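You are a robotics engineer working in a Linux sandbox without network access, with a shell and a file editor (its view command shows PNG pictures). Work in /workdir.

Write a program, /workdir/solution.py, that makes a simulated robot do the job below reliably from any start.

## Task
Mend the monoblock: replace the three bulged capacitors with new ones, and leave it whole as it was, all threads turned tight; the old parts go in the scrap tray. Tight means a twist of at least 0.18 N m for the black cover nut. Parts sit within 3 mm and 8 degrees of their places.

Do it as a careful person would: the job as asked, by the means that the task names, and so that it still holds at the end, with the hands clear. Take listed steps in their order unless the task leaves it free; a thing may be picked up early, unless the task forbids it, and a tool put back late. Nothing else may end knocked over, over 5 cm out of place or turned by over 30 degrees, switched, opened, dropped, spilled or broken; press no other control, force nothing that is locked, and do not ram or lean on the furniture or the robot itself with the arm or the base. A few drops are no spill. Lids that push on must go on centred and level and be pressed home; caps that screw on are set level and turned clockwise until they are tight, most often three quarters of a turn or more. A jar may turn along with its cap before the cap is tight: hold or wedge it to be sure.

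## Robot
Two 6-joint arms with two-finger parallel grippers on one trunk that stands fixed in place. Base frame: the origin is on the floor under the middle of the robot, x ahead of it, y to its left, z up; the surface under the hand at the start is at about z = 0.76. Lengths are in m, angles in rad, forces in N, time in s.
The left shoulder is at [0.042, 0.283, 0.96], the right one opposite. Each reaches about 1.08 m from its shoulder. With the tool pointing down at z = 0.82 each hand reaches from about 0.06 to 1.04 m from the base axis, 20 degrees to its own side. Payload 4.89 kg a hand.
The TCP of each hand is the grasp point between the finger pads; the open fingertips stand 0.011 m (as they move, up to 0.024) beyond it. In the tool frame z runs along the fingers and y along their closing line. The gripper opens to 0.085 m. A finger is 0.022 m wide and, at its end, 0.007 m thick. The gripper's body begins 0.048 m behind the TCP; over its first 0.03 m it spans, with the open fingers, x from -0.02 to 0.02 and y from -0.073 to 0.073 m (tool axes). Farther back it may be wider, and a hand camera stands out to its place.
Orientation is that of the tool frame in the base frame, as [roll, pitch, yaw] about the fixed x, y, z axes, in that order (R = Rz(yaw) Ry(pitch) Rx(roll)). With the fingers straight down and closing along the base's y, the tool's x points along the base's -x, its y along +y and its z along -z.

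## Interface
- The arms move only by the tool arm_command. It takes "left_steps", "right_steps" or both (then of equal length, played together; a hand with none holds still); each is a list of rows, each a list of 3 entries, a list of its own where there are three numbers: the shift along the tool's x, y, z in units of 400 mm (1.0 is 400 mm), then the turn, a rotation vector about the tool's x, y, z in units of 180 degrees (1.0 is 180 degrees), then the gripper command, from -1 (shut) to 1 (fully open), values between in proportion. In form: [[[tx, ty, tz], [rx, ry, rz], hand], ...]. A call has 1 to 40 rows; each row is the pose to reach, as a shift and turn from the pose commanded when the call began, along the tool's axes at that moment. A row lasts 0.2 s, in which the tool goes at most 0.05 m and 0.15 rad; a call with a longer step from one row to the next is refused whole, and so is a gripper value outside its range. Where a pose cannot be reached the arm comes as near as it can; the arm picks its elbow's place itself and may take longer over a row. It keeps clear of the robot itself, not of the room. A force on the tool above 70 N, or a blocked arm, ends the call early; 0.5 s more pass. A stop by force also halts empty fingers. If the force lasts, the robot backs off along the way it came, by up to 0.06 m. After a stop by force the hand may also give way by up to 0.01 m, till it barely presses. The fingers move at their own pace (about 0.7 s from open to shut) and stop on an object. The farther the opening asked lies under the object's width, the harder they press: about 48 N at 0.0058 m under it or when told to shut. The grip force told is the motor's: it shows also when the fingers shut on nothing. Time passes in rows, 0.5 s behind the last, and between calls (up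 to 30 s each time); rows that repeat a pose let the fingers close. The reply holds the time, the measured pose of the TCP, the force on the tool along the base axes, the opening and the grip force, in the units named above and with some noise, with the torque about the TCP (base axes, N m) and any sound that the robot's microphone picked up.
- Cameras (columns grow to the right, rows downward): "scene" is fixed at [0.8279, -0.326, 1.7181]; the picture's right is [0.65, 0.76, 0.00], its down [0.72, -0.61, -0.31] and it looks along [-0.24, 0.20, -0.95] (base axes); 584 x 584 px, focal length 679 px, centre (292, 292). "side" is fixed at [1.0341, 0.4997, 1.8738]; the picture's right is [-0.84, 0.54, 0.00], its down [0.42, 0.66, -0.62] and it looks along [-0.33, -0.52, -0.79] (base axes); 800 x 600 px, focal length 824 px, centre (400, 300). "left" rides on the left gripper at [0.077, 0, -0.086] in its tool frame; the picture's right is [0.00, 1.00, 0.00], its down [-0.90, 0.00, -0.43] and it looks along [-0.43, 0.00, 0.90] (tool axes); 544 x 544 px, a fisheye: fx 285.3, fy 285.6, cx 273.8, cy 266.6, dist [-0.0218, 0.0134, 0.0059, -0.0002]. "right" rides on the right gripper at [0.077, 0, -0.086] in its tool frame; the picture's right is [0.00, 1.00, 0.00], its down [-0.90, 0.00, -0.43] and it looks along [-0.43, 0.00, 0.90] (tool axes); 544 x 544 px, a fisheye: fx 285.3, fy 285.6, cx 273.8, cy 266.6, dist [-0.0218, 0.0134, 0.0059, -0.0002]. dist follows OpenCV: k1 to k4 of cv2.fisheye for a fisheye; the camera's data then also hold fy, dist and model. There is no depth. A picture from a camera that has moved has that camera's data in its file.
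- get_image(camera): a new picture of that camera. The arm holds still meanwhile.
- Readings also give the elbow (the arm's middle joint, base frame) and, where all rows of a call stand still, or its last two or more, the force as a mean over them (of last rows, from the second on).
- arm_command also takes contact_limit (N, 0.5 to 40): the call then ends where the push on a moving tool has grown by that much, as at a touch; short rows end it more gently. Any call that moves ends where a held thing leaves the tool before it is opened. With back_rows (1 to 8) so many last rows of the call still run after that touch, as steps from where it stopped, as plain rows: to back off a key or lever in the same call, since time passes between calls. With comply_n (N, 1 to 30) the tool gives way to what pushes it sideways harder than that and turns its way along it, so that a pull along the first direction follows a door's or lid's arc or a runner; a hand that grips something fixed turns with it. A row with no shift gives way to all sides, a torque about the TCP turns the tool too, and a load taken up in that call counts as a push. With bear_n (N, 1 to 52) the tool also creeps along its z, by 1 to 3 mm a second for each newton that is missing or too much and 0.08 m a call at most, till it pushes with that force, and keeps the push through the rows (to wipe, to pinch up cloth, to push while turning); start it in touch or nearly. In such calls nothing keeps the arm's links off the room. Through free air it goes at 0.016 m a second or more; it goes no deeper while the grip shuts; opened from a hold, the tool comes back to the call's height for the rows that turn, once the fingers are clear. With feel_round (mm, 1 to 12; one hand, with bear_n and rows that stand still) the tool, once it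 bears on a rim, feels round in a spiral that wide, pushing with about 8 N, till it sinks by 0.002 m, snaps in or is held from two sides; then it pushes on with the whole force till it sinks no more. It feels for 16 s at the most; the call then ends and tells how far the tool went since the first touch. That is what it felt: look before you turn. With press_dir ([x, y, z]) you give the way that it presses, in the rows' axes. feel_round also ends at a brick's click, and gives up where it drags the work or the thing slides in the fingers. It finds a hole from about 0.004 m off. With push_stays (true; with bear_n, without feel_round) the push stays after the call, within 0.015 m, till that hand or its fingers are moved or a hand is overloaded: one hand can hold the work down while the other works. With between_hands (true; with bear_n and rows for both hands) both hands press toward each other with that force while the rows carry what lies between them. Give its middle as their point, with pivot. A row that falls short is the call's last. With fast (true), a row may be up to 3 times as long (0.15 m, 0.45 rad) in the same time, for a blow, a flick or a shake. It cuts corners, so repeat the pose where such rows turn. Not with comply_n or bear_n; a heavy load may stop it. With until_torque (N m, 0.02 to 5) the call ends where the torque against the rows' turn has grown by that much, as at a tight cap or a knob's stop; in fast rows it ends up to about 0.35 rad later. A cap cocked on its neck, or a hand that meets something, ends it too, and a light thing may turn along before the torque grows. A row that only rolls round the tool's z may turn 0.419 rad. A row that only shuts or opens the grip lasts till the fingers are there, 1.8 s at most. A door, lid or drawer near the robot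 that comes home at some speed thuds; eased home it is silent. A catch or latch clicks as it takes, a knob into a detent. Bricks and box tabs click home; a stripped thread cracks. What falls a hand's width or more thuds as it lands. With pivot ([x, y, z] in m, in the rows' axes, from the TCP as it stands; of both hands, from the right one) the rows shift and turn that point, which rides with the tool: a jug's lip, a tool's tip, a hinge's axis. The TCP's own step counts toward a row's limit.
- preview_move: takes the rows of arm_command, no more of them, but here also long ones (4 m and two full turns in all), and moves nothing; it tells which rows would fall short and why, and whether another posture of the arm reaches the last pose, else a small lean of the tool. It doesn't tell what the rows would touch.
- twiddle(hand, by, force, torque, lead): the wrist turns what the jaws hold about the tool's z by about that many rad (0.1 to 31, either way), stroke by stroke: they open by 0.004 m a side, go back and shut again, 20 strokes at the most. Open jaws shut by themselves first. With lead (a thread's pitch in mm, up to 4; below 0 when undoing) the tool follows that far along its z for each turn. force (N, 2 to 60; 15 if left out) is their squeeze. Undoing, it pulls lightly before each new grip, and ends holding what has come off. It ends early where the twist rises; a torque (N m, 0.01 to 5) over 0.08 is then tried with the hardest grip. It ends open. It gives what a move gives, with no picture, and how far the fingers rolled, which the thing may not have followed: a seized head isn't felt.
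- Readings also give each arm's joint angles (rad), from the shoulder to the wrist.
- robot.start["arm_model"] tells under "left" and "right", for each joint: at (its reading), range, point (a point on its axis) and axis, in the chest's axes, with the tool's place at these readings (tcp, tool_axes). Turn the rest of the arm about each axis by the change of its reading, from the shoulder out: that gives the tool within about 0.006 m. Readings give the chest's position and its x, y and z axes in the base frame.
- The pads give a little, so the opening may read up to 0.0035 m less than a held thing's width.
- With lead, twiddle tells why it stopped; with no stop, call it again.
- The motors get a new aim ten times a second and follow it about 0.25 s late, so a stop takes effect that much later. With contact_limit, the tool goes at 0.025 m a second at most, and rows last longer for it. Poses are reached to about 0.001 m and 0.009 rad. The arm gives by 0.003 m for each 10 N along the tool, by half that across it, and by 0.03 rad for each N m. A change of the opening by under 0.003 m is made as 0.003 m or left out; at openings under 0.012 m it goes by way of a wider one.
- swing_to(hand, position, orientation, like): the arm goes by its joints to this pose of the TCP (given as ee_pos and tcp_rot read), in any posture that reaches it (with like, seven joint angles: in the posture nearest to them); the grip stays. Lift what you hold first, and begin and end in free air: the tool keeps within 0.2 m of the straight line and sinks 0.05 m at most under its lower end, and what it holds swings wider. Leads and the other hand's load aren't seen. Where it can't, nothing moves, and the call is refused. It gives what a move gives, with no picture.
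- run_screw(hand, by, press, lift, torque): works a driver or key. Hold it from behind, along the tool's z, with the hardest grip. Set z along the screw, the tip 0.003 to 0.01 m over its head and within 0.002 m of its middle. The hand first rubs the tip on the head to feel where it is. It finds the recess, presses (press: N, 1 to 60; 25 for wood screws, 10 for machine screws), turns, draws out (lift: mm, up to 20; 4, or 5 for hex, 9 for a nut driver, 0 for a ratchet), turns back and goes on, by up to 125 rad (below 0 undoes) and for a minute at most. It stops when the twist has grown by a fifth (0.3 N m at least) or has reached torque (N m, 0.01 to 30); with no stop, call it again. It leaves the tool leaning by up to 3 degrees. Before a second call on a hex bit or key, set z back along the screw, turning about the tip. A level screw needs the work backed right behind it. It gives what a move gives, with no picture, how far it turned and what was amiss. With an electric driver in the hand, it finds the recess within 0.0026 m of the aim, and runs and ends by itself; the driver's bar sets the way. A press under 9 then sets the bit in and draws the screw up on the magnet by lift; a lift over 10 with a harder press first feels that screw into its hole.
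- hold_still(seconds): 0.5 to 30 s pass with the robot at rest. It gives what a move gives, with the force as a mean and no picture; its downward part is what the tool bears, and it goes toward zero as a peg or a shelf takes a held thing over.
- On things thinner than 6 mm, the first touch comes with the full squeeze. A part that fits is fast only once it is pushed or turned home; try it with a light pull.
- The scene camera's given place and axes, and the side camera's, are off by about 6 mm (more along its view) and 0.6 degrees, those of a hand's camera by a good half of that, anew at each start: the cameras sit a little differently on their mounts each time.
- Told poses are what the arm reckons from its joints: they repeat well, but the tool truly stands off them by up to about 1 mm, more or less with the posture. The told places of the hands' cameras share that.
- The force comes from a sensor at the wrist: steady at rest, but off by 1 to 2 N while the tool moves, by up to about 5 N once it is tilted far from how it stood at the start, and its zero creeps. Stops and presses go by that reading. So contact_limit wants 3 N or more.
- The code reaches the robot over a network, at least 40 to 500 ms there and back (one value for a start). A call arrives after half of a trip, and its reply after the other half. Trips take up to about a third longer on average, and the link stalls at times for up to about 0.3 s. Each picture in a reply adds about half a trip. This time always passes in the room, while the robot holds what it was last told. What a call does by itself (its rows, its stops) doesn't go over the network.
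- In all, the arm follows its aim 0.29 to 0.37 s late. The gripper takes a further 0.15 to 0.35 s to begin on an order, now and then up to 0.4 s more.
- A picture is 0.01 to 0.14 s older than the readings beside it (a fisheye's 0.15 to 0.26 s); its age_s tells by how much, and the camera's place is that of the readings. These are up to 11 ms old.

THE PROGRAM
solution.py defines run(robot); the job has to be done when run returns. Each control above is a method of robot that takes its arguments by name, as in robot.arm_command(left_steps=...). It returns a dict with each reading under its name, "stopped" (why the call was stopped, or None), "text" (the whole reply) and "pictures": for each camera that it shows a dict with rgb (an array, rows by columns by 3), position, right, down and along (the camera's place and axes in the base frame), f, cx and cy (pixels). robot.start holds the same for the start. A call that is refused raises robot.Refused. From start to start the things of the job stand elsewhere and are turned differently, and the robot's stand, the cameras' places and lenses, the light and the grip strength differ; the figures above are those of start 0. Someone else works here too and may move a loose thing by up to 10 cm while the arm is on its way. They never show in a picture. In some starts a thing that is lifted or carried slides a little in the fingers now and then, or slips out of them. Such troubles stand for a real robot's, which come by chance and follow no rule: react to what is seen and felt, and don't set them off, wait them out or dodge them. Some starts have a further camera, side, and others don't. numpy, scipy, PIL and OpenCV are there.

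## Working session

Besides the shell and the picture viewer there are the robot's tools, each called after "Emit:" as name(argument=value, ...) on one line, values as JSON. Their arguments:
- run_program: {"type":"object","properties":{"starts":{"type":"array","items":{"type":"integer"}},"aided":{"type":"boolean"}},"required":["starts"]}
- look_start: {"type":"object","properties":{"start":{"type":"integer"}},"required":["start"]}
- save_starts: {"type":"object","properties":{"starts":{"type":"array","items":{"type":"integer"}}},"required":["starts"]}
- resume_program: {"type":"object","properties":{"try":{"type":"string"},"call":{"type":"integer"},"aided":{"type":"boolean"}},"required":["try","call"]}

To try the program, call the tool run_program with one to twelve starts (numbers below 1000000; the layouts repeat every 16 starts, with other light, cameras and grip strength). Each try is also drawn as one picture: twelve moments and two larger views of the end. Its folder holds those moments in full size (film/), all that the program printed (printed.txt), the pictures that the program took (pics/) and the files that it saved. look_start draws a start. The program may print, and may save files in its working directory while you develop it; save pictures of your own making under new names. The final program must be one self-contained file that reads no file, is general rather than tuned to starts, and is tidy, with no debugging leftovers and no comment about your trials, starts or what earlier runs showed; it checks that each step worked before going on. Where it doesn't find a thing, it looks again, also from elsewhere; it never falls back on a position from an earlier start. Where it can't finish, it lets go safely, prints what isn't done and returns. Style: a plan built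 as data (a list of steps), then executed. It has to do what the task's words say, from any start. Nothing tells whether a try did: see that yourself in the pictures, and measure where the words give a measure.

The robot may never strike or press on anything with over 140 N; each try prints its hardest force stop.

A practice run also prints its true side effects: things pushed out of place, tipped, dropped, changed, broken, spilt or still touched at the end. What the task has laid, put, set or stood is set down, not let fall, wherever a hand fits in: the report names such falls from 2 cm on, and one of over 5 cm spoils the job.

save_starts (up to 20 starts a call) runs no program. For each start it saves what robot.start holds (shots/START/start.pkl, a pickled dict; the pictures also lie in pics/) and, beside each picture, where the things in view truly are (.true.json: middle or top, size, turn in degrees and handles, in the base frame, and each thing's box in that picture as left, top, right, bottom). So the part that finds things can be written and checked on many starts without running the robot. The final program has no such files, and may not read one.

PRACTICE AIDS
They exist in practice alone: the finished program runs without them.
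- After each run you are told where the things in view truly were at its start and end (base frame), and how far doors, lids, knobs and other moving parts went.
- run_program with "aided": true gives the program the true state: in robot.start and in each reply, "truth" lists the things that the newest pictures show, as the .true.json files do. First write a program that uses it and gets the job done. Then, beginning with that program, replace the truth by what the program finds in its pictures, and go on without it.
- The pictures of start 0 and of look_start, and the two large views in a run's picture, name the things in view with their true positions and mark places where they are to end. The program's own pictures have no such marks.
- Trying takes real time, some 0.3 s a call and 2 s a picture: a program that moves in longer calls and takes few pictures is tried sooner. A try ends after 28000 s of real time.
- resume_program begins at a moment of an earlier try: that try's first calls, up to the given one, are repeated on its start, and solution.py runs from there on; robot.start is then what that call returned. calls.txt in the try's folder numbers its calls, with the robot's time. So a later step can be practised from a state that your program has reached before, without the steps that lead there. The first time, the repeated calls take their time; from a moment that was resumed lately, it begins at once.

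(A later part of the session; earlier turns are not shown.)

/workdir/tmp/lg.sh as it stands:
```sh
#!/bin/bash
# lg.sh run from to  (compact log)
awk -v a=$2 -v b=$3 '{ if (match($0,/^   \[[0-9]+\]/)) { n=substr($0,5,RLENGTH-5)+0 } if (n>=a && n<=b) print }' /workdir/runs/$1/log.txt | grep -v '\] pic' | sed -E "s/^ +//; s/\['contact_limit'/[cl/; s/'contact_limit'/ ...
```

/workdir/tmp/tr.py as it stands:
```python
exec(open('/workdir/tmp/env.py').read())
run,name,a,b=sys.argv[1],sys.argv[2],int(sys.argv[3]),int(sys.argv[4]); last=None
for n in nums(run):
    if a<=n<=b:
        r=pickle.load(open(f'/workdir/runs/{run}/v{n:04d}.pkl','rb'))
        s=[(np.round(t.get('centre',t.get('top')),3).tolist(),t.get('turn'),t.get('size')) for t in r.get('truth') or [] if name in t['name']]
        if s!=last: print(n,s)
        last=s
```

```bash
cd /workdir; python3 tmp/tr.py 029_start49 nut 620 645; rm -rf runs/00[2-9]_* runs/01[0-2]_* runs/01[4-6]_* runs/019_* runs/02[2-6]_*; du -sh runs; cp -r dev dev_bak6
```

```text
621 [([0.618, 0.11, 0.779], None, [0.024, 0.024, 0.014]), ([0.628, -0.171, 0.779], None, [0.024, 0.024, 0.014])]
638 [([0.705, 0.088, 0.779], None, [0.024, 0.024, 0.014]), ([0.628, -0.171, 0.779], None, [0.024, 0.024, 0.014])]
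17G	runs
```

Emit:
run_program(starts=[43,54,55,56,58,60,61,62,63,75], aided=true)

```text
start 43: the program ran to its end; ended at 1647 s after 900 calls; force stops 0; side effects: none; picture: runs/030_start43/film.png
truly, at the start (base frame, m): finned cover middle [0.888, -0.11, 0.835], turned -90.0 degrees; new capacitor middle [0.986, -0.2, 0.778], turned -106.0 degrees; new capacitor middle [0.779, -0.14, 0.784], turned -10.0 degrees; new capacitor middle [0.787, -0.297, 0.784], turned 14.0 degrees; black cover nut middle [0.888, -0.027, 0.855], turned -90.0 degrees; black cover nut middle [0.888, -0.193, 0.855], turned -90.0 degrees; scrap tray top [0.873, -0.442, 0.776], turned -90.0 degrees
truly, at the end (base frame, m): finned cover middle [0.888, -0.112, 0.835], turned -90.0 degrees; new capacitor middle [0.91, -0.153, 0.806], turned -90.0 degrees; new capacitor middle [0.91, -0.111, 0.806], turned -90.0 degrees; new capacitor middle [0.91, -0.07, 0.805], turned -90.0 degrees; black cover nut middle [0.887, -0.029, 0.855], turned -86.0 degrees; black cover nut middle [0.888, -0.195, 0.855], turned -41.0 degrees; bulged capacitor middle [0.823, -0.469, 0.789], turned 179.0 degrees; bulged capacitor middle [0.915, -0.418, 0.789], turned 179.0 degrees; bulged capacitor middle [0.864, -0.469, 0.789], turned 179.0 degrees; scrap tray top [0.873, -0.443, 0.776], turned -90.0 degrees
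LEFT 0 t 1646.9

start 54: the program ran to its end; ended at 1585 s after 861 calls; force stops 0; side effects: none; picture: runs/030_start54/film.png
truly, at the start (base frame, m): finned cover middle [0.738, -0.01, 0.835], turned -90.0 degrees; new capacitor middle [0.633, -0.151, 0.784], turned -80.0 degrees; new capacitor middle [0.636, -0.23, 0.784], turned 5.0 degrees; new capacitor middle [0.629, 0.007, 0.784], turned 45.0 degrees; black cover nut middle [0.738, 0.073, 0.855], turned -90.0 degrees; black cover nut middle [0.738, -0.093, 0.855], turned -90.0 degrees; scrap tray top [0.746, -0.342, 0.776], turned -64.0 degrees; monoblock chassis middle [0.738, -0.007, 0.813], turned -90.0 degrees; teal job board middle [0.708, -0.03, 0.772], turned -90.0 degrees; cross screwdriver middle [0.94, 0.19, 0.775], turned -6.0 degrees; scrap tray middle [0.746, -0.342, 0.784], turned -64.0 degrees; flat screwdriver middle [0.95, 0.135, 0.775], turned 5.0 degrees; steel parts dish middle [0.92, 0.37, 0.781], turned -90.0 degrees; pliers middle [0.94, 0.042, 0.768], turned -10.0 degrees
truly, at the end (base frame, m): finned cover middle [0.737, -0.01, 0.835], turned -91.0 degrees; new capacitor middle [0.76, -0.01, 0.806], turned -91.0 degrees; new capacitor middle [0.76, 0.032, 0.806], turned -91.0 degrees; new capacitor middle [0.759, -0.052, 0.806], turned -91.0 degrees; black cover nut middle [0.739, 0.073, 0.855], turned 96.0 degrees; black cover nut middle [0.736, -0.093, 0.855], turned -28.0 degrees; bulged capacitor middle [0.692, -0.342, 0.789], turned -156.0 degrees; bulged capacitor middle [0.763, -0.305, 0.789], turned -153.0 degrees; bulged capacitor middle [0.745, -0.337, 0.789], turned -154.0 degrees; scrap tray top [0.746, -0.341, 0.776], turned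 -64.0 degrees; scrap tray middle [0.746, -0.341, 0.784], turned -64.0 degrees
pull a bulged capacitor and scrap it: the bulged capacitor slipped out of the fingers
screw a cover nut tight: the fingers did not close on the cover nut
LEFT 0 t 1584.6

start 55: the program ran to its end; ended at 1588 s after 870 calls; force stops 0; side effects: none; picture: runs/030_start55/film.png
truly, at the start (base frame, m): finned cover middle [0.838, -0.01, 0.835], turned -90.0 degrees; new capacitor middle [0.723, -0.184, 0.785], turned 25.0 degrees; new capacitor middle [0.946, 0.009, 0.772], turned -159.0 degrees; new capacitor middle [0.781, -0.145, 0.785], turned -30.0 degrees; black cover nut middle [0.838, 0.073, 0.855], turned -90.0 degrees; black cover nut middle [0.838, -0.093, 0.855], turned -90.0 degrees; scrap tray top [0.769, -0.316, 0.776], turned -87.0 degrees; scrap tray middle [0.769, -0.316, 0.784], turned -87.0 degrees; monoblock chassis middle [0.838, -0.006, 0.813], turned -90.0 degrees; teal job board middle [0.808, -0.03, 0.772], turned -90.0 degrees
truly, at the end (base frame, m): finned cover middle [0.84, -0.011, 0.835], turned -90.0 degrees; new capacitor middle [0.862, 0.031, 0.805], turned -90.0 degrees; new capacitor middle [0.861, -0.053, 0.805], turned -90.0 degrees; new capacitor middle [0.862, -0.011, 0.805], turned -90.0 degrees; black cover nut middle [0.84, 0.072, 0.855], turned 23.0 degrees; black cover nut middle [0.839, -0.094, 0.855], turned 18.0 degrees; bulged capacitor middle [0.794, -0.305, 0.789], turned 15.0 degrees; bulged capacitor middle [0.723, -0.292, 0.789], turned -178.0 degrees; bulged capacitor middle [0.761, -0.342, 0.789], turned 2.0 degrees; scrap tray top [0.77, -0.316, 0.776], turned -87.0 degrees; scrap tray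 middle [0.77, -0.316, 0.784], turned -87.0 degrees
fit a new capacitor: the new capacitor slipped out of the fingers
screw a cover nut tight: the cover nut slipped out of the fingers
LEFT 0 t 1587.8

start 56: the program ran to its end; ended at 1755 s after 859 calls; force stops 0; side effects: none; picture: runs/030_start56/film.png
truly, at the start (base frame, m): finned cover middle [0.788, -0.06, 0.835], turned -90.0 degrees; new capacitor middle [0.711, -0.192, 0.784], turned 91.0 degrees; new capacitor middle [0.896, -0.021, 0.772], turned -106.0 degrees; new capacitor middle [0.696, -0.273, 0.785], turned 13.0 degrees; black cover nut middle [0.788, 0.023, 0.855], turned -90.0 degrees; black cover nut middle [0.788, -0.143, 0.855], turned -90.0 degrees; scrap tray top [0.773, -0.392, 0.776], turned -90.0 degrees; monoblock chassis middle [0.788, -0.057, 0.813], turned -90.0 degrees; teal job board middle [0.758, -0.08, 0.772], turned -90.0 degrees
truly, at the end (base frame, m): finned cover middle [0.789, -0.06, 0.835], turned -90.0 degrees; new capacitor middle [0.811, -0.018, 0.806], turned -90.0 degrees; new capacitor middle [0.811, -0.102, 0.805], turned -90.0 degrees; new capacitor middle [0.811, -0.06, 0.806], turned -90.0 degrees; black cover nut middle [0.789, 0.023, 0.855], turned 99.0 degrees; black cover nut middle [0.789, -0.143, 0.855], turned -3.0 degrees; bulged capacitor middle [0.724, -0.413, 0.789], turned -179.0 degrees; bulged capacitor middle [0.769, -0.409, 0.789], turned -62.0 degrees; bulged capacitor middle [0.819, -0.404, 0.794], turned -180.0 degrees; scrap tray top [0.773, -0.392, 0.776], turned -90.0 degrees; scrap tray middle [0.773, -0.392, 0.784], turned -90.0 degrees
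LEFT 0 t 1755.3

start 58: the program ran to its end; ended at 1494 s after 764 calls; force stops 0; side effects: none; picture: runs/030_start58/film.png
truly, at the start (base frame, m): finned cover middle [0.738, -0.06, 0.835], turned -90.0 degrees; new capacitor middle [0.637, -0.039, 0.785], turned -63.0 degrees; new capacitor middle [0.623, -0.124, 0.785], turned 50.0 degrees; new capacitor middle [0.825, -0.244, 0.784], turned 91.0 degrees; black cover nut middle [0.738, 0.023, 0.855], turned -90.0 degrees; black cover nut middle [0.738, -0.143, 0.855], turned -90.0 degrees; scrap tray top [0.723, -0.392, 0.776], turned -90.0 degrees; scrap tray middle [0.723, -0.392, 0.784], turned -90.0 degrees; monoblock chassis middle [0.738, -0.056, 0.813], turned -90.0 degrees; teal job board middle [0.708, -0.08, 0.772], turned -90.0 degrees; sponge middle [0.9, -0.37, 0.776]
truly, at the end (base frame, m): finned cover middle [0.741, -0.062, 0.835], turned -90.0 degrees; new capacitor middle [0.762, -0.104, 0.806], turned -90.0 degrees; new capacitor middle [0.762, -0.062, 0.806], turned -90.0 degrees; new capacitor middle [0.762, -0.02, 0.806], turned -90.0 degrees; black cover nut middle [0.74, 0.021, 0.855], turned 113.0 degrees; black cover nut middle [0.74, -0.145, 0.855], turned 24.0 degrees; bulged capacitor middle [0.77, -0.392, 0.794], turned -180.0 degrees; bulged capacitor middle [0.664, -0.366, 0.788], turned -180.0 degrees; bulged capacitor middle [0.714, -0.367, 0.789], turned -180.0 degrees; scrap tray top [0.724, -0.392, 0.776], turned -90.0 degrees; scrap tray middle [0.724, -0.392, 0.784], turned -90.0 degrees
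LEFT 0 t 1494.2

start 60: the program ran to its end; ended at 2037 s after 937 calls; force stops 0; side effects: none; picture: runs/030_start60/film.png
truly, at the start (base frame, m): finned cover middle [0.788, -0.01, 0.835], turned -90.0 degrees; new capacitor middle [0.897, 0.027, 0.772], turned 77.0 degrees; new capacitor middle [0.661, -0.083, 0.784], turned 60.0 degrees; new capacitor middle [0.747, -0.159, 0.784], turned -63.0 degrees; black cover nut middle [0.788, 0.073, 0.855], turned -90.0 degrees; black cover nut middle [0.788, -0.093, 0.855], turned -90.0 degrees; scrap tray top [0.773, -0.342, 0.776], turned -90.0 degrees; scrap tray middle [0.773, -0.342, 0.784], turned -90.0 degrees; monoblock chassis middle [0.788, -0.007, 0.813], turned -90.0 degrees; teal job board middle [0.758, -0.03, 0.772], turned -90.0 degrees
truly, at the end (base frame, m): finned cover middle [0.79, -0.011, 0.835], turned -90.0 degrees; new capacitor middle [0.811, -0.053, 0.805], turned -90.0 degrees; new capacitor middle [0.811, 0.031, 0.805], turned -90.0 degrees; new capacitor middle [0.811, -0.011, 0.805], turned -90.0 degrees; black cover nut middle [0.789, 0.072, 0.855], turned 108.0 degrees; black cover nut middle [0.789, -0.094, 0.855], turned 168.0 degrees; bulged capacitor middle [0.727, -0.343, 0.794], turned 180.0 degrees; bulged capacitor middle [0.808, -0.339, 0.789], turned 179.0 degrees; bulged capacitor middle [0.763, -0.316, 0.789], turned 180.0 degrees; scrap tray top [0.774, -0.342, 0.776], turned -90.0 degrees; scrap tray middle [0.774, -0.342, 0.784], turned -90.0 degrees
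pull a bulged capacitor and scrap it: the bulged capacitor slipped out of the fingers
put the cover back: the cover slipped out of the fingers
LEFT 0 t 2036.8

start 61: the program ran to its end; ended at 1884 s after 861 calls; force stops 0; side effects: none; picture: runs/030_start61/film.png
truly, at the start (base frame, m): finned cover middle [0.788, -0.01, 0.835], turned -90.0 degrees; new capacitor middle [0.886, 0.026, 0.772], turned 1.0 degrees; new capacitor middle [0.689, -0.155, 0.784], turned 68.0 degrees; new capacitor middle [0.808, -0.246, 0.796], turned -94.0 degrees; black cover nut middle [0.788, 0.073, 0.855], turned -90.0 degrees; black cover nut middle [0.788, -0.093, 0.855], turned -90.0 degrees; scrap tray top [0.773, -0.342, 0.776], turned -90.0 degrees; scrap tray middle [0.773, -0.342, 0.784], turned -90.0 degrees; monoblock chassis middle [0.788, -0.007, 0.813], turned -90.0 degrees; sponge middle [0.95, -0.32, 0.776]; teal job board middle [0.758, -0.03, 0.772], turned -90.0 degrees; block battery middle [0.92, -0.152, 0.768], turned -80.0 degrees
truly, at the end (base frame, m): finned cover middle [0.788, -0.011, 0.835], turned -89.0 degrees; new capacitor middle [0.811, -0.053, 0.805], turned -90.0 degrees; new capacitor middle [0.811, -0.01, 0.806], turned -90.0 degrees; new capacitor middle [0.81, 0.032, 0.806], turned -90.0 degrees; black cover nut middle [0.788, 0.072, 0.855], turned 94.0 degrees; black cover nut middle [0.789, -0.094, 0.855], turned 3.0 degrees; bulged capacitor middle [0.819, -0.368, 0.789], turned 179.0 degrees; bulged capacitor middle [0.716, -0.32, 0.788], turned -174.0 degrees; bulged capacitor middle [0.764, -0.319, 0.789], turned -179.0 degrees; scrap tray top [0.773, -0.342, 0.776], turned -90.0 degrees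; scrap tray middle [0.773, -0.342, 0.784], turned -90.0 degrees
fit a new capacitor: the new capacitor slipped out of the fingers
LEFT 0 t 1883.5

start 62: the program ran to its end; ended at 494 s after 315 calls; force stops 0; side effects: none; picture: runs/030_start62/film.png
truly, at the start (base frame, m): finned cover middle [0.788, -0.06, 0.835], turned -90.0 degrees; new capacitor middle [0.832, -0.184, 0.785], turned 52.0 degrees; new capacitor middle [0.845, -0.282, 0.785], turned 158.0 degrees; new capacitor middle [0.896, 0.012, 0.772], turned 160.0 degrees; black cover nut middle [0.788, 0.023, 0.855], turned -90.0 degrees; black cover nut middle [0.788, -0.143, 0.855], turned -90.0 degrees; scrap tray top [0.773, -0.392, 0.776], turned -90.0 degrees; scrap tray middle [0.773, -0.392, 0.784], turned -90.0 degrees; teal job board middle [0.758, -0.08, 0.772], turned -90.0 degrees; monoblock chassis middle [0.788, -0.057, 0.813], turned -90.0 degrees; block battery middle [0.92, -0.202, 0.768], turned -80.0 degrees; sponge middle [0.95, -0.37, 0.776]
truly, at the end (base frame, m): finned cover middle [0.788, -0.06, 0.835], turned -90.0 degrees; new capacitor middle [0.832, -0.184, 0.785], turned 52.0 degrees; new capacitor middle [0.845, -0.282, 0.785], turned 158.0 degrees; new capacitor middle [0.896, 0.012, 0.772], turned 160.0 degrees; black cover nut middle [0.668, 0.07, 0.779], turned -54.0 degrees; black cover nut middle [0.677, -0.171, 0.779], turned -148.0 degrees; scrap tray top [0.773, -0.392, 0.776], turned -90.0 degrees; monoblock chassis middle [0.788, -0.057, 0.813], turned -90.0 degrees; teal job board middle [0.758, -0.08, 0.772], turned -90.0 degrees; cross screwdriver middle [0.99, 0.14, 0.775], turned -6.0 degrees; flat screwdriver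 middle [1.0, 0.085, 0.775], turned 5.0 degrees; insulating tape middle [0.94, -0.1, 0.769], turned -90.0 degrees; pliers middle [0.99, -0.008, 0.768], turned -10.0 degrees; block battery middle [0.92, -0.202, 0.768], turned -80.0 degrees; steel parts dish middle [0.97, 0.32, 0.781], turned -90.0 degrees; insulating tape middle [1.02, -0.11, 0.769], turned -90.0 degrees
unscrew a cover nut: the cover nut is not to be seen
unscrew a cover nut: the cover nut is not to be seen
unscrew a cover nut: the cover nut is not to be seen
unscrew a cover nut: the cover nut is not to be seen
unscrew a cover nut: the cover nut is not to be seen
unscrew a cover nut: the cover nut is not to be seen
LEFT 14 t 494.2

start 63: the program ran to its end; ended at 1472 s after 789 calls; force stops 0; side effects: none; picture: runs/030_start63/film.png
truly, at the start (base frame, m): finned cover middle [0.738, -0.01, 0.835], turned -90.0 degrees; new capacitor middle [0.779, 0.152, 0.785], turned -40.0 degrees; new capacitor middle [0.621, -0.05, 0.785], turned 23.0 degrees; new capacitor middle [0.601, -0.219, 0.784], turned 81.0 degrees; black cover nut middle [0.738, 0.073, 0.855], turned -90.0 degrees; black cover nut middle [0.738, -0.093, 0.855], turned -90.0 degrees; scrap tray top [0.724, -0.327, 0.776], turned 91.0 degrees; scrap tray middle [0.724, -0.327, 0.784], turned 91.0 degrees; teal job board middle [0.708, -0.03, 0.772], turned -90.0 degrees; monoblock chassis middle [0.738, -0.007, 0.813], turned -90.0 degrees; block battery middle [0.87, -0.152, 0.768], turned -80.0 degrees; sponge middle [0.9, -0.32, 0.776]
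truly, at the end (base frame, m): finned cover middle [0.737, -0.009, 0.835], turned -90.0 degrees; new capacitor middle [0.76, -0.052, 0.806], turned -90.0 degrees; new capacitor middle [0.76, -0.01, 0.806], turned -90.0 degrees; new capacitor middle [0.76, 0.032, 0.806], turned -90.0 degrees; black cover nut middle [0.738, 0.073, 0.855], turned 76.0 degrees; black cover nut middle [0.738, -0.093, 0.855], turned 116.0 degrees; bulged capacitor middle [0.769, -0.352, 0.789], turned -180.0 degrees; bulged capacitor middle [0.674, -0.303, 0.789], turned -177.0 degrees; bulged capacitor middle [0.724, -0.327, 0.794], turned -180.0 degrees; scrap tray top [0.724, -0.327, 0.776], turned 91.0 degrees; scrap tray middle [0.724, -0.327, 0.784], turned 91.0 degrees
LEFT 0 t 1472.0

start 75: the program ran to its end; ended at 2223 s after 1056 calls; force stops 0; side effects: none; picture: runs/030_start75/film.png
truly, at the start (base frame, m): finned cover middle [0.888, -0.11, 0.835], turned -90.0 degrees; new capacitor middle [0.986, -0.2, 0.778], turned -106.0 degrees; new capacitor middle [0.779, -0.14, 0.784], turned -10.0 degrees; new capacitor middle [0.787, -0.297, 0.784], turned 14.0 degrees; black cover nut middle [0.888, -0.027, 0.855], turned -90.0 degrees; black cover nut middle [0.888, -0.193, 0.855], turned -90.0 degrees; scrap tray top [0.873, -0.442, 0.776], turned -90.0 degrees; scrap tray middle [0.873, -0.442, 0.784], turned -90.0 degrees; teal job board middle [0.858, -0.13, 0.772], turned -90.0 degrees; monoblock chassis middle [0.888, -0.107, 0.813], turned -90.0 degrees
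truly, at the end (base frame, m): finned cover middle [0.892, -0.109, 0.835], turned -90.0 degrees; new capacitor middle [0.913, -0.151, 0.805], turned -90.0 degrees; new capacitor middle [0.914, -0.067, 0.805], turned -90.0 degrees; new capacitor middle [0.914, -0.109, 0.805], turned -90.0 degrees; black cover nut middle [0.892, -0.027, 0.855], turned -54.0 degrees; black cover nut middle [0.891, -0.193, 0.855], turned 1.0 degrees; bulged capacitor middle [0.842, -0.463, 0.789], turned 180.0 degrees; bulged capacitor middle [0.905, -0.468, 0.789], turned 180.0 degrees; bulged capacitor middle [0.869, -0.416, 0.789], turned -180.0 degrees; scrap tray top [0.874, -0.442, 0.776], turned -90.0 degrees
LEFT 0 t 2222.6
```

```bash
cd /workdir; grep -nE '^==|^!!' runs/030_start62/log.txt | head -8; bash tmp/lg.sh 030_start62 140 185 160 | grep -v ' n6 '; python3 tmp/tr.py 030_start62 nut 100 200
```

```text
1:== step 0 find the monoblock call 0 wall 0
6:== step 1 look the bench over call 4 wall 4
41:== step 2 unscrew a cover nut call 38 wall 255
112:== step 3 unscrew a cover nut call 96 wall 415
209:!! unscrew a cover nut: the cover nut is not to be seen
237:!! unscrew a cover nut: the cover nut is not to be seen
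265:!! unscrew a cover nut: the cover nut is not to be seen
293:!! unscrew a cover nut: the cover nut is not to be seen
[140] 286.9 L n14 0.7876 0.0228 0.8810 y2.985 F 0.1 -0.6 0.2 Tz -0.01 w 0.0327 0.2  
[141] 289.0 L n1 0.7878 0.0227 0.8811 y2.987 F 0.2 -0.7 0.2 Tz 0.0 w 0.0232 44.1  
[142] 292.5 L n14 0.7879 0.0229 0.8817 y2.301 F 0.7 -0.5 0.4 Tz 0.0 w 0.0232 43.7  
[143] 293.9 L n3 0.7879 0.0229 0.8849 y2.299 F 0.8 -0.4 -0.4 Tz -0.01 w 0.0232 43.5  
holds_fast -> False 
[144] 295.2 L n3 0.7876 0.0230 0.8967 y2.299 F 0.8 -1.1 -0.2 Tz -0.01 w 0.0232 43.9 {cl: 15} 
[145] 299.6 L n14 0.6674 0.0698 0.8213 y1.414 F 0.8 -0.8 -0.2 Tz 0.01 w 0.0232 43.3  
hold cover nut match 0.51 shift [-0.24 -0.04 -0.04] turn [-0.    0.01  0.  ]
[147] 300.8 L n1 0.6675 0.0698 0.8215 y1.414 F 0.7 -0.6 0.0 Tz 0.0 w 0.0232 44.0  
[148] 302.3 L n4 0.6676 0.0697 0.8064 y1.414 F 0.3 0.0 0.3 Tz 0.0 w 0.0232 43.5 {cl: 5} 
[149] 303.4 L n2 0.6676 0.0697 0.8064 y1.414 F -0.1 -0.5 0.0 Tz 0.0 w 0.0232 43.6  
[150] 304.6 L n2 0.6683 0.0691 0.8054 y1.414 F 0.7 -0.4 0.1 Tz -0.01 w 0.0232 43.7  
[151] 305.7 L n2 0.6677 0.0699 0.8064 y1.414 F 0.6 0.4 -0.5 Tz -0.01 w 0.0232 44.0  
[152] 307.7 L n9 0.6679 0.0696 0.8001 y1.414 F 0.6 -0.4 0.6 Tz 0.01 w 0.0232 43.7 {cl: 3.0} STOP6 the force on the tool changed by as much
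lower left <0.6678 0.0700 0.7722 y-90.0> 0.0000 -> -0.0008 
[153] 308.6 L n1 0.6679 0.0696 0.8001 y1.414 F 0.4 -0.2 -0.1 Tz 0.01 w 0.0232 43.0  
[154] 309.9 L n1 0.6679 0.0696 0.8001 y1.414 F 0.3 -0.3 0.3 Tz 0.0 w 0.0351 0.0  
[155] 311.3 L n3 0.6677 0.0697 0.8405 y1.414 F 0.2 -1.0 0.4 Tz 0.0 w 0.0351 0.0  
set_down left arr4760 arr4760 -> True 
sight cover nut<0.6678 0.0700 0.7722 y-90.0> -> None m0.09
[157] 313.4 L n2 0.6672 0.0698 0.8602 y1.475 F 0.7 -0.4 0.4 Tz -0.02 w 0.0853 0.0  
[163] 320.1 L n3 0.6674 0.0695 0.9063 y-2.517 F 0.5 -0.4 0.7 Tz -0.01 w 0.0853 0.1  
[169] 326.9 L n3 0.6666 0.0701 0.9766 y1.475 F 0.8 0.3 0.0 Tz -0.01 w 0.0853 0.1  
[175] 334.0 L n4 0.6676 0.0696 0.8598 y-2.521 F 1.0 -0.6 -0.2 Tz -0.01 w 0.0853 0.1  
!! unscrew a cover nut: the cover nut is not to be seen
[181] 340.2 L n1 0.6676 0.0697 0.8599 y1.480 F 0.6 -0.1 0.6 Tz -0.01 w 0.0853 0.0  
[182] 341.2 L n1 0.6675 0.0697 0.8599 y1.480 F 0.9 0.3 0.3 Tz -0.01 w 0.0853 0.2  
[184] 344.3 L n2 0.6670 0.0705 0.8619 y1.480 F 0.7 -0.1 0.4 Tz 0.0 w 0.0853 0.1  
101 [([0.788, 0.023, 0.855], None, [0.024, 0.024, 0.014]), ([0.677, -0.171, 0.779], None, [0.024, 0.024, 0.014])]
146 [([0.667, 0.07, 0.8], None, [0.024, 0.024, 0.014]), ([0.677, -0.171, 0.779], None, [0.024, 0.024, 0.014])]
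156 [([0.668, 0.07, 0.779], None, [0.024, 0.024, 0.014]), ([0.677, -0.171, 0.779], None, [0.024, 0.024, 0.014])]
```

```bash
cd /workdir && ls runs | tail -20 && wc -l dev/*.py && cat mk.sh && cat tmp/env.py
```

```text
029_start38
029_start43
029_start44
029_start46
029_start48
029_start49
029_start51
029_start52
029_start53
029_start59
030_start43
030_start54
030_start55
030_start56
030_start58
030_start60
030_start61
030_start62
030_start63
030_start75
   186 dev/a_core.py
   228 dev/b_hand.py
   232 dev/c_see.py
   195 dev/d_space.py
   162 dev/dbg.py
   435 dev/e_things.py
   219 dev/f_skills.py
   551 dev/g_job.py
    49 dev/h_run.py
    62 dev/lib0.py
    21 dev/x1.py
    49 dev/x2.py
    15 dev/x3.py
    24 dev/x4.py
  2428 total
#!/bin/bash
# mk.sh [final | extra python line]
cd /workdir/dev; P="a_core.py b_hand.py c_see.py d_space.py e_things.py f_skills.py g_job.py h_run.py"
if [ "$1" = final ]; then cat $P > ../solution.py; else cat $P dbg.py > ../solution.py; echo "$1" >> ../solution.py; fi
python3 -m py_compile ../solution.py
import pickle,glob,sys,time,json,os
for f in os.environ.get('PARTS','a_core b_hand c_see d_space e_things f_skills g_job h_run').split():
    if os.path.exists(f'/workdir/dev/{f}.py'): exec(compile(open(f'/workdir/dev/{f}.py').read(),f'dev/{f}.py','exec'))
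np.set_printoptions(precision=4,suppress=True,linewidth=170)
def ld(run,n,mount=None):
    r=pickle.load(open(f'/workdir/runs/{run}/v{n:04d}.pkl','rb')); cam=list(r['pictures'])[0]; p=r['pictures'][cam]
    if 'jpg' in r: p['rgb']=cv2.imdecode(r['jpg'],1)
    v=View(p,r.get('mount',{}).get(cam,np.eye(4)) if mount is None else mount); v.read=r['read']; v.truth=r.get('truth'); v.cam=cam; v.frames=r.get('frames'); v.hold=r.get('hold',{}).get(cam)
    if 'jpg' in r and cam in('left','right'): v.tool=tool(v,cam); v.hide(v.tool,tool_balls(v.read[cam+'_grip_width']))
    return v
def nums(run): return [int(f[-8:-4]) for f in sorted(glob.glob(f'/workdir/runs/{run}/v*.pkl'))]
def tool(v,s): return pose(v.read[s+'_ee_pos'],Rotation.from_euler('xyz',v.read[s+'_tcp_rot']).as_matrix())
def tile(ims,cols):
    h=max(i.shape[0] for i in ims); w=max(i.shape[1] for i in ims)
    ims=[cv2.copyMakeBorder(i,0,h-i.shape[0],0,w-i.shape[1],0) for i in ims]
    while len(ims)%cols: ims.append(np.zeros_like(ims[0]))
    return np.vstack([np.hstack(ims[i:i+cols]) for i in range(0,len(ims),cols)])
def save(ims,cols,name='tmp/a.jpg'): cv2.imwrite('/workdir/'+name,np.clip(tile(ims,cols),0,255).astype(np.uint8)[:,:,::-1])
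def survey(s):
    M=pickle.load(open('/workdir/tmp/mounts.pkl','rb')); run=f'013_start{s}'
    vs=[ld(run,n) for n in nums(run)]
    for v in vs: v.frame=v.told@M[s,v.cam]; v.hide(tool(v,v.cam),tool_balls(0.085))
    T={}
    for v in vs:
        for t in v.truth: T[t['name'],tuple(t.get('centre',t.get('top')))]=t
    return vs,list(T.values())
ALL=(1,2,4,7,8,9,10,11,12,13,14,15)
def draw(v,parts,frame,half=60,scale=4,at=None):
    c=v.pixels(frame[:3,3] if at is None else at); im=cv2.resize(cv2.getRectSubPix(v.rgb,(2*half,2*half),tuple(c.astype(float))),None,fx=scale,fy=scale,interpolation=cv2.INTER_CUBIC)
    for p in parts:
        for u in v.pixels(carry(frame,p.contour(carry(inverse(frame),v.eye))[0])):
            q=((u-c+half)*scale-0.5); cv2.circle(im,(int(round(q[0])),int(round(q[1]))),1,(255,255,0),-1)
    return im
def state(run,k):
    import io
    class U(pickle.Unpickler):
        def persistent_load(self,i): return LINK if i=='link' else globals()[i]
    n,job=U(open(f'/workdir/runs/{run}/state{k:02d}.pkl','rb')).load()
    for v in job.views: v.rgb=cv2.imdecode(v.rgb,1).astype(np.float32)
    return job
class LINK: last={}
def mapim(room,views):
    ch=room.chart; pl=ch.plane(room.bench)
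    st=np.array([np.where(v.sample(v.usable,pl)[...,None]>0,v.sample(v.rgb,pl),np.nan) for v in views]); im=np.nan_to_num(np.nanmedian(st,0)).astype(np.uint8)
    im=cv2.resize(im,None,fx=2.5,fy=2.5)
    for (z,d),c in zip([(z,d) for z,_,d in room.bare]+room.clutter,[(0,255,255),(0,255,0),(255,255,255),(255,0,0),(255,0,255),(0,0,255)]):
        cs=cv2.findContours((cv2.resize(d,None,fx=2.5,fy=2.5)>0).astype(np.uint8),cv2.RETR_LIST,cv2.CHAIN_APPROX_NONE)[0]; cv2.drawContours(im,cs,-1,c,1)
    return im[::-1,::-1]
```

```bash
cd /workdir && cat dev/c_see.py
```

```text
# ---------------------------------------------------------------- seeing

SHADES = {
    "red": lambda r, g, b: 2 * (r - g - np.abs(g - b)) / (r + 20),
    "green": lambda r, g, b: 2.5 * (g - np.maximum(r, b)) / (g + 20),
    "blue": lambda r, g, b: 2 * (b - np.maximum(3 * r - 2 * g, g)) / (b + 20),
    "yellow": lambda r, g, b: 1.5 * (g - b - 3 * np.abs(0.86 * r - g)) / (g + 20),
    "teal": lambda r, g, b: 2.5 * (np.minimum(g, b) - r - np.abs(g - b)) / (g + 20),
    "pink": lambda r, g, b: (np.minimum(r - g, 0.7 * b) - 2 * np.maximum(g - b, 0)) / 50,
    "brown": lambda r, g, b: 5 / (r + 20) * np.min(
        [0.9 * r - g, 2 * (g - b), 1.5 * g - 0.66 * r, 1.4 * b - 0.63 * g, 1.4 * r - 2.5 * g + 1.1 * b], axis=0),
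    "wood": lambda r, g, b: np.minimum(1 - (np.abs(g - 0.7 * r) + np.maximum(b - 0.72 * g, 0)) / (0.22 * r + 2), (r - b - 12) / 30),
    "grey": lambda r, g, b: 1 - 2.4 * np.ptp([r, g, b], axis=0) / (np.max([r, g, b], axis=0) + 20),
    "black": lambda r, g, b: 1.25 - (np.ptp([r, g, b], axis=0) + 0.2 * g) / 40,
    "white": lambda r, g, b: np.min([r, g, b], axis=0) / 130 - 0.2,
}
LINK_HOLES = np.array([(0.0195, side * y, z) for y, z in ((0.02949, -0.05844), (0.02387, -0.06497)) for side in (-1, 1)])


def shade(view, name):
    """An image that is about 1 where a pixel has the named colour, and 0 or less where it has not."""
    if name not in view.layers:
        view.layers[name] = SHADES[name](*cv2.split(view.rgb)).astype(np.float32)
    return view.layers[name]


class Prism:
    """A part of a thing's looks: a circle (one size) or rectangle (two half sizes) drawn out along z."""

    def __init__(self, colour, size, low, high=None, x=0.0, y=0.0, hole=False, count=40, sides=(0, 1, 2, 3)):
        self.colour, self.centre, self.sign = colour, vec(x, y, 0), -1 if hole else 1
        self.low, self.high = low, low if high is None else high
        self.radius = size if np.isscalar(size) else None
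        if self.radius:
            self.normals = heading(np.arange(count) * 2 * np.pi / count)
            self.points = self.normals * size + self.centre
        else:
            half, points, normals = vec(size, 0), [], []
            for out in heading(np.array(sides) * QUARTER):
                along = np.cross(UP, out) * half
                n = max(4, round(count * np.abs(along).sum() / (2 * half.sum())))
                points += [out * half + along * share for share in np.linspace(-1, 1, n + 2)[1:-1]]
                normals += [out] * n
            self.points, self.normals = np.array(points) + self.centre, np.array(normals)

    def contour(self, eye):
        """Points on the outline as it shows from the eye, and the way out of the colour at each."""
        facing = ((eye - self.points) * self.normals).sum(1) > 0
        points, ways = [], []
        for z, up in ((self.high, 1), (self.low, -1)):
            on = facing ^ (up * (eye[2] - z) > 0)
            rim, out = self.points[on] + UP * z, self.normals[on]
            way = unit(np.cross(rim - eye, np.cross(UP, out)))
            points.append(rim)
            ways.append(way * np.sign((way * (out + UP * up)).sum(1))[:, None])
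        aside = (eye - self.centre) * [1, 1, 0]
        if self.radius and np.linalg.norm(aside) > 2 * self.radius:
            n = int(len(self.points) * (self.high - self.low) / (2 * np.pi * self.radius) * np.hypot(*unit(eye)[:2]))
            for side in (-1, 1):
                out = heading(bearing(aside) + side * np.arccos(self.radius / np.linalg.norm(aside)))
                points.append(self.centre + out * self.radius + UP * np.linspace(self.low, self.high, n + 2)[1:-1, None])
                ways.append(np.tile(out, (n, 1)))
        return np.vstack(points), self.sign * np.vstack(ways)


def edges(view, part, frame, width):
    """Seeks a part's outline within width of where it should be. Rows: point, way, miss, pixel size, strength."""
    eye = carry(inverse(frame), view.eye)
    points, ways = part.contour(eye)
    pixel = np.linalg.norm(points - eye, axis=1) / view.focal[0]
    step, index = np.maximum(width, 3 * pixel) / 10, np.arange(-16, 17)
    lines = carry(frame, (points[:, None] + (step[:, None] * index)[..., None] * ways[:, None]).reshape(-1, 3))
    lines = lines.reshape(-1, len(index), 3)
    profile = view.sample(shade(view, part.colour), lines)
    usable = view.sample(view.usable, lines) > 0
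    drop = -8 * ndimage.gaussian_filter1d(profile, 2.2, order=1)[:, 6:-6]
    inside = np.clip(2.5 * ndimage.gaussian_filter1d(profile, 1.5)[:, 1:-11], 0, 1)
    clear = ndimage.minimum_filter1d(usable, 9)[:, 6:-6]
    strength = np.clip(drop, 0, None) * inside * clear
    best = np.argmax(np.sqrt(strength) * (1 - 0.005 * index[6:-6] ** 2), 1)
    found = np.clip(2.5 * np.take_along_axis(strength, best[:, None], 1)[:, 0], 0, 1)
    slope = np.linalg.norm(ndimage.gaussian_filter1d(view.sample(view.rgb, lines), 2.2, 1, order=1), axis=2)[:, 6:-6]
    for _ in range(5):
        middle = np.clip(best, 1, 19)
        around = np.take_along_axis(slope, middle[:, None] + [-1, 0, 1], 1)
        best = middle + np.argmax(around, 1) - 1
    bend = np.minimum(around @ [1, -2, 1], -1e-6)
    miss = (middle - 10 + np.clip(around @ [0.5, 0, -0.5] / bend, -1, 1)) * step
    return np.c_[points, ways, miss, pixel, found][clear[:, 10]]


def fit(views, parts, frame, slack, width=0.006, axes=None):
    """Moves a frame till the outlines of its parts lie on the pictures' edges. slack tells how far it may be off
    along and about the axes (its own if none are given). Returns it, and the share of the outlines that match."""
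    stiff, moved = 1 / np.maximum(np.asarray(slack, float), 1e-6) ** 2, np.zeros(6)
    inner = np.eye(3) if axes is None else axes.T @ frame[:3, :3]
    for width in width * np.array([1, 0.8, 0.5, 0.3, 0.15, 0, 0]):
        rows = np.vstack([edges(view, part, frame, width) for view in views for part in parts] + [np.zeros((0, 9))])
        if len(rows) < 12:
            return frame, 0.0
        point, way, miss, pixel, found = rows[:, :3] @ inner.T, rows[:, 3:6] @ inner.T, *rows[:, 6:].T
        lever, move = np.c_[way, np.cross(point, way)], np.zeros(6)
        for scale in (2, 1, 0.7):
            off = (miss - lever @ move) / (scale * np.maximum(pixel, width / 4))
            weight = found ** 2 / (1 + off ** 2) ** 2 / (2 * pixel) ** 2
            move = np.linalg.solve((lever.T * weight) @ lever + np.diag(stiff), lever.T @ (weight * miss) - stiff * moved)
        frame, moved = frame @ pose(move[:3] @ inner, spin(move[3:] @ inner)), moved + move
    return frame, float(np.mean(found * np.exp(-((miss - lever @ move) / (1.2 * pixel)) ** 2)))


class Chart:
    """A square grid over a part of the bench."""

    def __init__(self, centre, half, cell):
        self.cell, self.corner = cell, np.asarray(centre[:2]) - half
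        self.shape = tuple(np.ceil(2 * np.broadcast_to(half, 2) / cell).astype(int))

    def place(self, cells, z):
        cells = np.asarray(cells)
        return np.concatenate([self.corner + cells * self.cell, np.full(cells.shape[:-1] + (1,), z)], -1)

    def plane(self, z):
        return self.place(np.moveaxis(np.indices(self.shape), 0, -1), z)

    def read(self, image, points):
        cells = np.moveaxis((points[..., :2] - self.corner) / self.cell, -1, 0)
        return ndimage.map_coordinates(image, cells, order=1, mode="nearest")

    def votes(self, views, colours, z):
        """For each cell at that height: how many views show one of the colours there, and how many show the cell."""
        plane, shown, seen = self.plane(z), 0.0, 0.0
        for view in views:
            usable = view.sample(view.usable, plane)
            colour = view.sample(np.max([shade(view, name) for name in colours], 0), plane)
            shown, seen = shown + np.clip(2.5 * colour - 0.5, 0, 1) * usable, seen + usable.astype(float)
        return shown, seen


def candidates(views, part, level, centre, reach, count, allowed=lambda points: True):
    """Frames on a level, within reach of a centre, at which the pictures have a patch like that part."""
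    half = np.abs(part.points - part.centre).max(0)
    cell, rim = np.clip(half[:2].min() / 7, 0.0015, 0.007), min(0.6 * half[:2].min(), 0.015)
    chart, size = Chart(centre, np.add(reach, half.max()), cell), int((np.hypot(*half[:2]) + rim) / cell) + 1
    shown, seen = chart.votes(views, [part.colour], level + (part.low + 2 * part.high) / 3)
    evidence = shown / (seen + 0.5)
    offsets = (np.moveaxis(np.indices((2 * size + 1,) * 2), 0, -1) - size) * cell
    yaws = [0.0] if part.radius else np.arange(-QUARTER, QUARTER, 1.5 * cell / half.max())
    score, turn = np.zeros(chart.shape), np.zeros(chart.shape)
    for yaw in yaws:
        away = outline_distance(block(flat_pose(0, 0, 0, yaw), *half[:2], 0, rounding=part.radius or 0), offsets)
        inside, around = away < 0, (away > cell) & (away < cell + rim)
        likeness = cv2.filter2D(evidence, -1, inside / inside.sum() - 0.8 * around / around.sum(), borderType=cv2.BORDER_CONSTANT)
        score, turn = np.maximum(score, likeness), np.where(likeness > score, yaw, turn)
    score *= allowed(chart.plane(level))
    peaks = np.argwhere((score == ndimage.maximum_filter(score, int(2.4 * half[:2].min() / cell))) & (score > 0.08))
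    peaks = sorted(map(tuple, peaks), key=lambda peak: -score[peak])[:count]
    return [flat_pose(*chart.place(peak, level), turn[peak]) for peak in peaks]


def landmarks(view, z):
    """Distinct spots of a picture laid flat on the bench: places, rays in the camera's axes, looks."""
    chart = Chart(view.eye + view.frame[:3, 2] * 0.08, 0.26, 0.0008)
    plane = chart.plane(z)
    flat = view.sample(view.rgb.mean(2).astype(np.uint8), plane)
    mask = cv2.erode(view.sample(view.usable, plane), np.ones((9, 9), np.uint8))
    spots, looks = cv2.SIFT_create(1500, contrastThreshold=0.012).detectAndCompute(flat, mask)
    if len(spots) < 10:
        return None
    places = chart.place([spot.pt[::-1] for spot in spots], z)
    return places, unit((places - view.eye) @ view.frame[:3, :3]), looks, np.array([(s.angle, s.size) for s in spots])


def dark_dots(views, pixels):
    """The middles of the dark dots that all these pictures have near those pixels."""
    grey = cv2.GaussianBlur(np.log(np.median([view.rgb.mean(2) for view in views], 0) + 5), (0, 0), 1)
    dark = cv2.morphologyEx(grey, cv2.MORPH_BLACKHAT, cv2.getStructuringElement(cv2.MORPH_ELLIPSE, (15, 15)))
    windows = [cv2.getRectSubPix(cv2.GaussianBlur(dark, (0, 0), 2.5), (27, 27), tuple(pixel)) for pixel in pixels]
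    return pixels - 13 + [ndimage.center_of_mass(np.maximum(window - 0.6 * window.max(), 1e-9))[::-1] for window in windows]


def calibrate(views, z):
    """How a hand's camera truly sits on its mount, from spots seen in several pictures and from the holes in the
    open gripper's links. Returns the mount and the spots' heights."""
    found = [(view, marks) for view in views if (marks := landmarks(view, z))]
    pairs = []
    for k, (one, a) in enumerate(found):
        for other, b in found[:k]:
            near = cv2.BFMatcher().knnMatch(a[2], b[2], k=2)
            i, j = np.array([(m.queryIdx, m.trainIdx) for m, n in near if m.distance < 0.8 * n.distance], int).reshape(-1, 2).T
            good = ((np.linalg.norm(a[0][i] - b[0][j], axis=1) < 0.05) & (a[3][i, 1] < 12)
                    & (np.abs(wrap(a[3][i, 0] - b[3][j, 0], 360)) < 20))
            pairs.append((one.told, other.told, a[1][i[good]], b[1][j[good]]))
    if sum(len(pair[2]) for pair in pairs) < 80:
        raise Trouble("the hand's camera shows too little to be calibrated")

    def rays(x):
        mount = pose(x[:3], spin(x[3:]))
        for one, other, a, b in pairs:
            one, other = one @ mount, other @ mount
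            yield one[:3, 3], other[:3, 3] - one[:3, 3], a @ one[:3, :3].T, b @ other[:3, :3].T

    def misses(x):
        parts = [x[:3] * 100, x[3:] * 50]
        for _, base, a, b in rays(x):
            na, nb = np.cross(base, a), np.cross(base, b)
            parts.append(285 * (na * b).sum(1) / np.sqrt((na ** 2).sum(1) + (nb ** 2).sum(1)))
        return np.concatenate(parts)

    def holes(x, view=views[0]):
        return view.pixels(carry(view.frame @ inverse(view.told @ pose(x[:3], spin(x[3:]))) @ view.tool, LINK_HOLES))

    x = least_squares(misses, np.zeros(6), loss="soft_l1", f_scale=0.5, x_scale=1e-3).x
    x = least_squares(misses, x, loss="cauchy", f_scale=0.3, x_scale=1e-3).x
    dots = dark_dots(views, holes(x))
    both = least_squares(lambda x: vec(misses(x), np.repeat(holes(x) - dots, 30)), x, loss="soft_l1", f_scale=0.5, x_scale=1e-3).x
    x = both if np.abs(holes(both) - dots).max() < 1.2 else x
    heights = []
    for eye, base, a, b in rays(x):
        normal = np.cross(a, b)
        good = (np.linalg.norm(normal, axis=1) > 0.25) & (np.abs(unit(normal) @ base) < 0.0006)
        depth = (np.cross(base, b) * normal).sum(1) / ((normal ** 2).sum(1) + 1e-12)
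        heights.append((eye[2] + a[:, 2] * depth)[good])
    return pose(x[:3], spin(x[3:])), np.concatenate(heights)


def bench_level(heights, near):
    """The height of the bench at which most spots lie on it or on the board."""
    levels = near + np.arange(-0.02, 0.02, 0.0001)
    support = sum(np.exp(-((heights - levels[:, None] - step) / 0.0015) ** 2).sum(1) for step in (0, BOARD_HEIGHT))
    return levels[np.argmax(support)]
```

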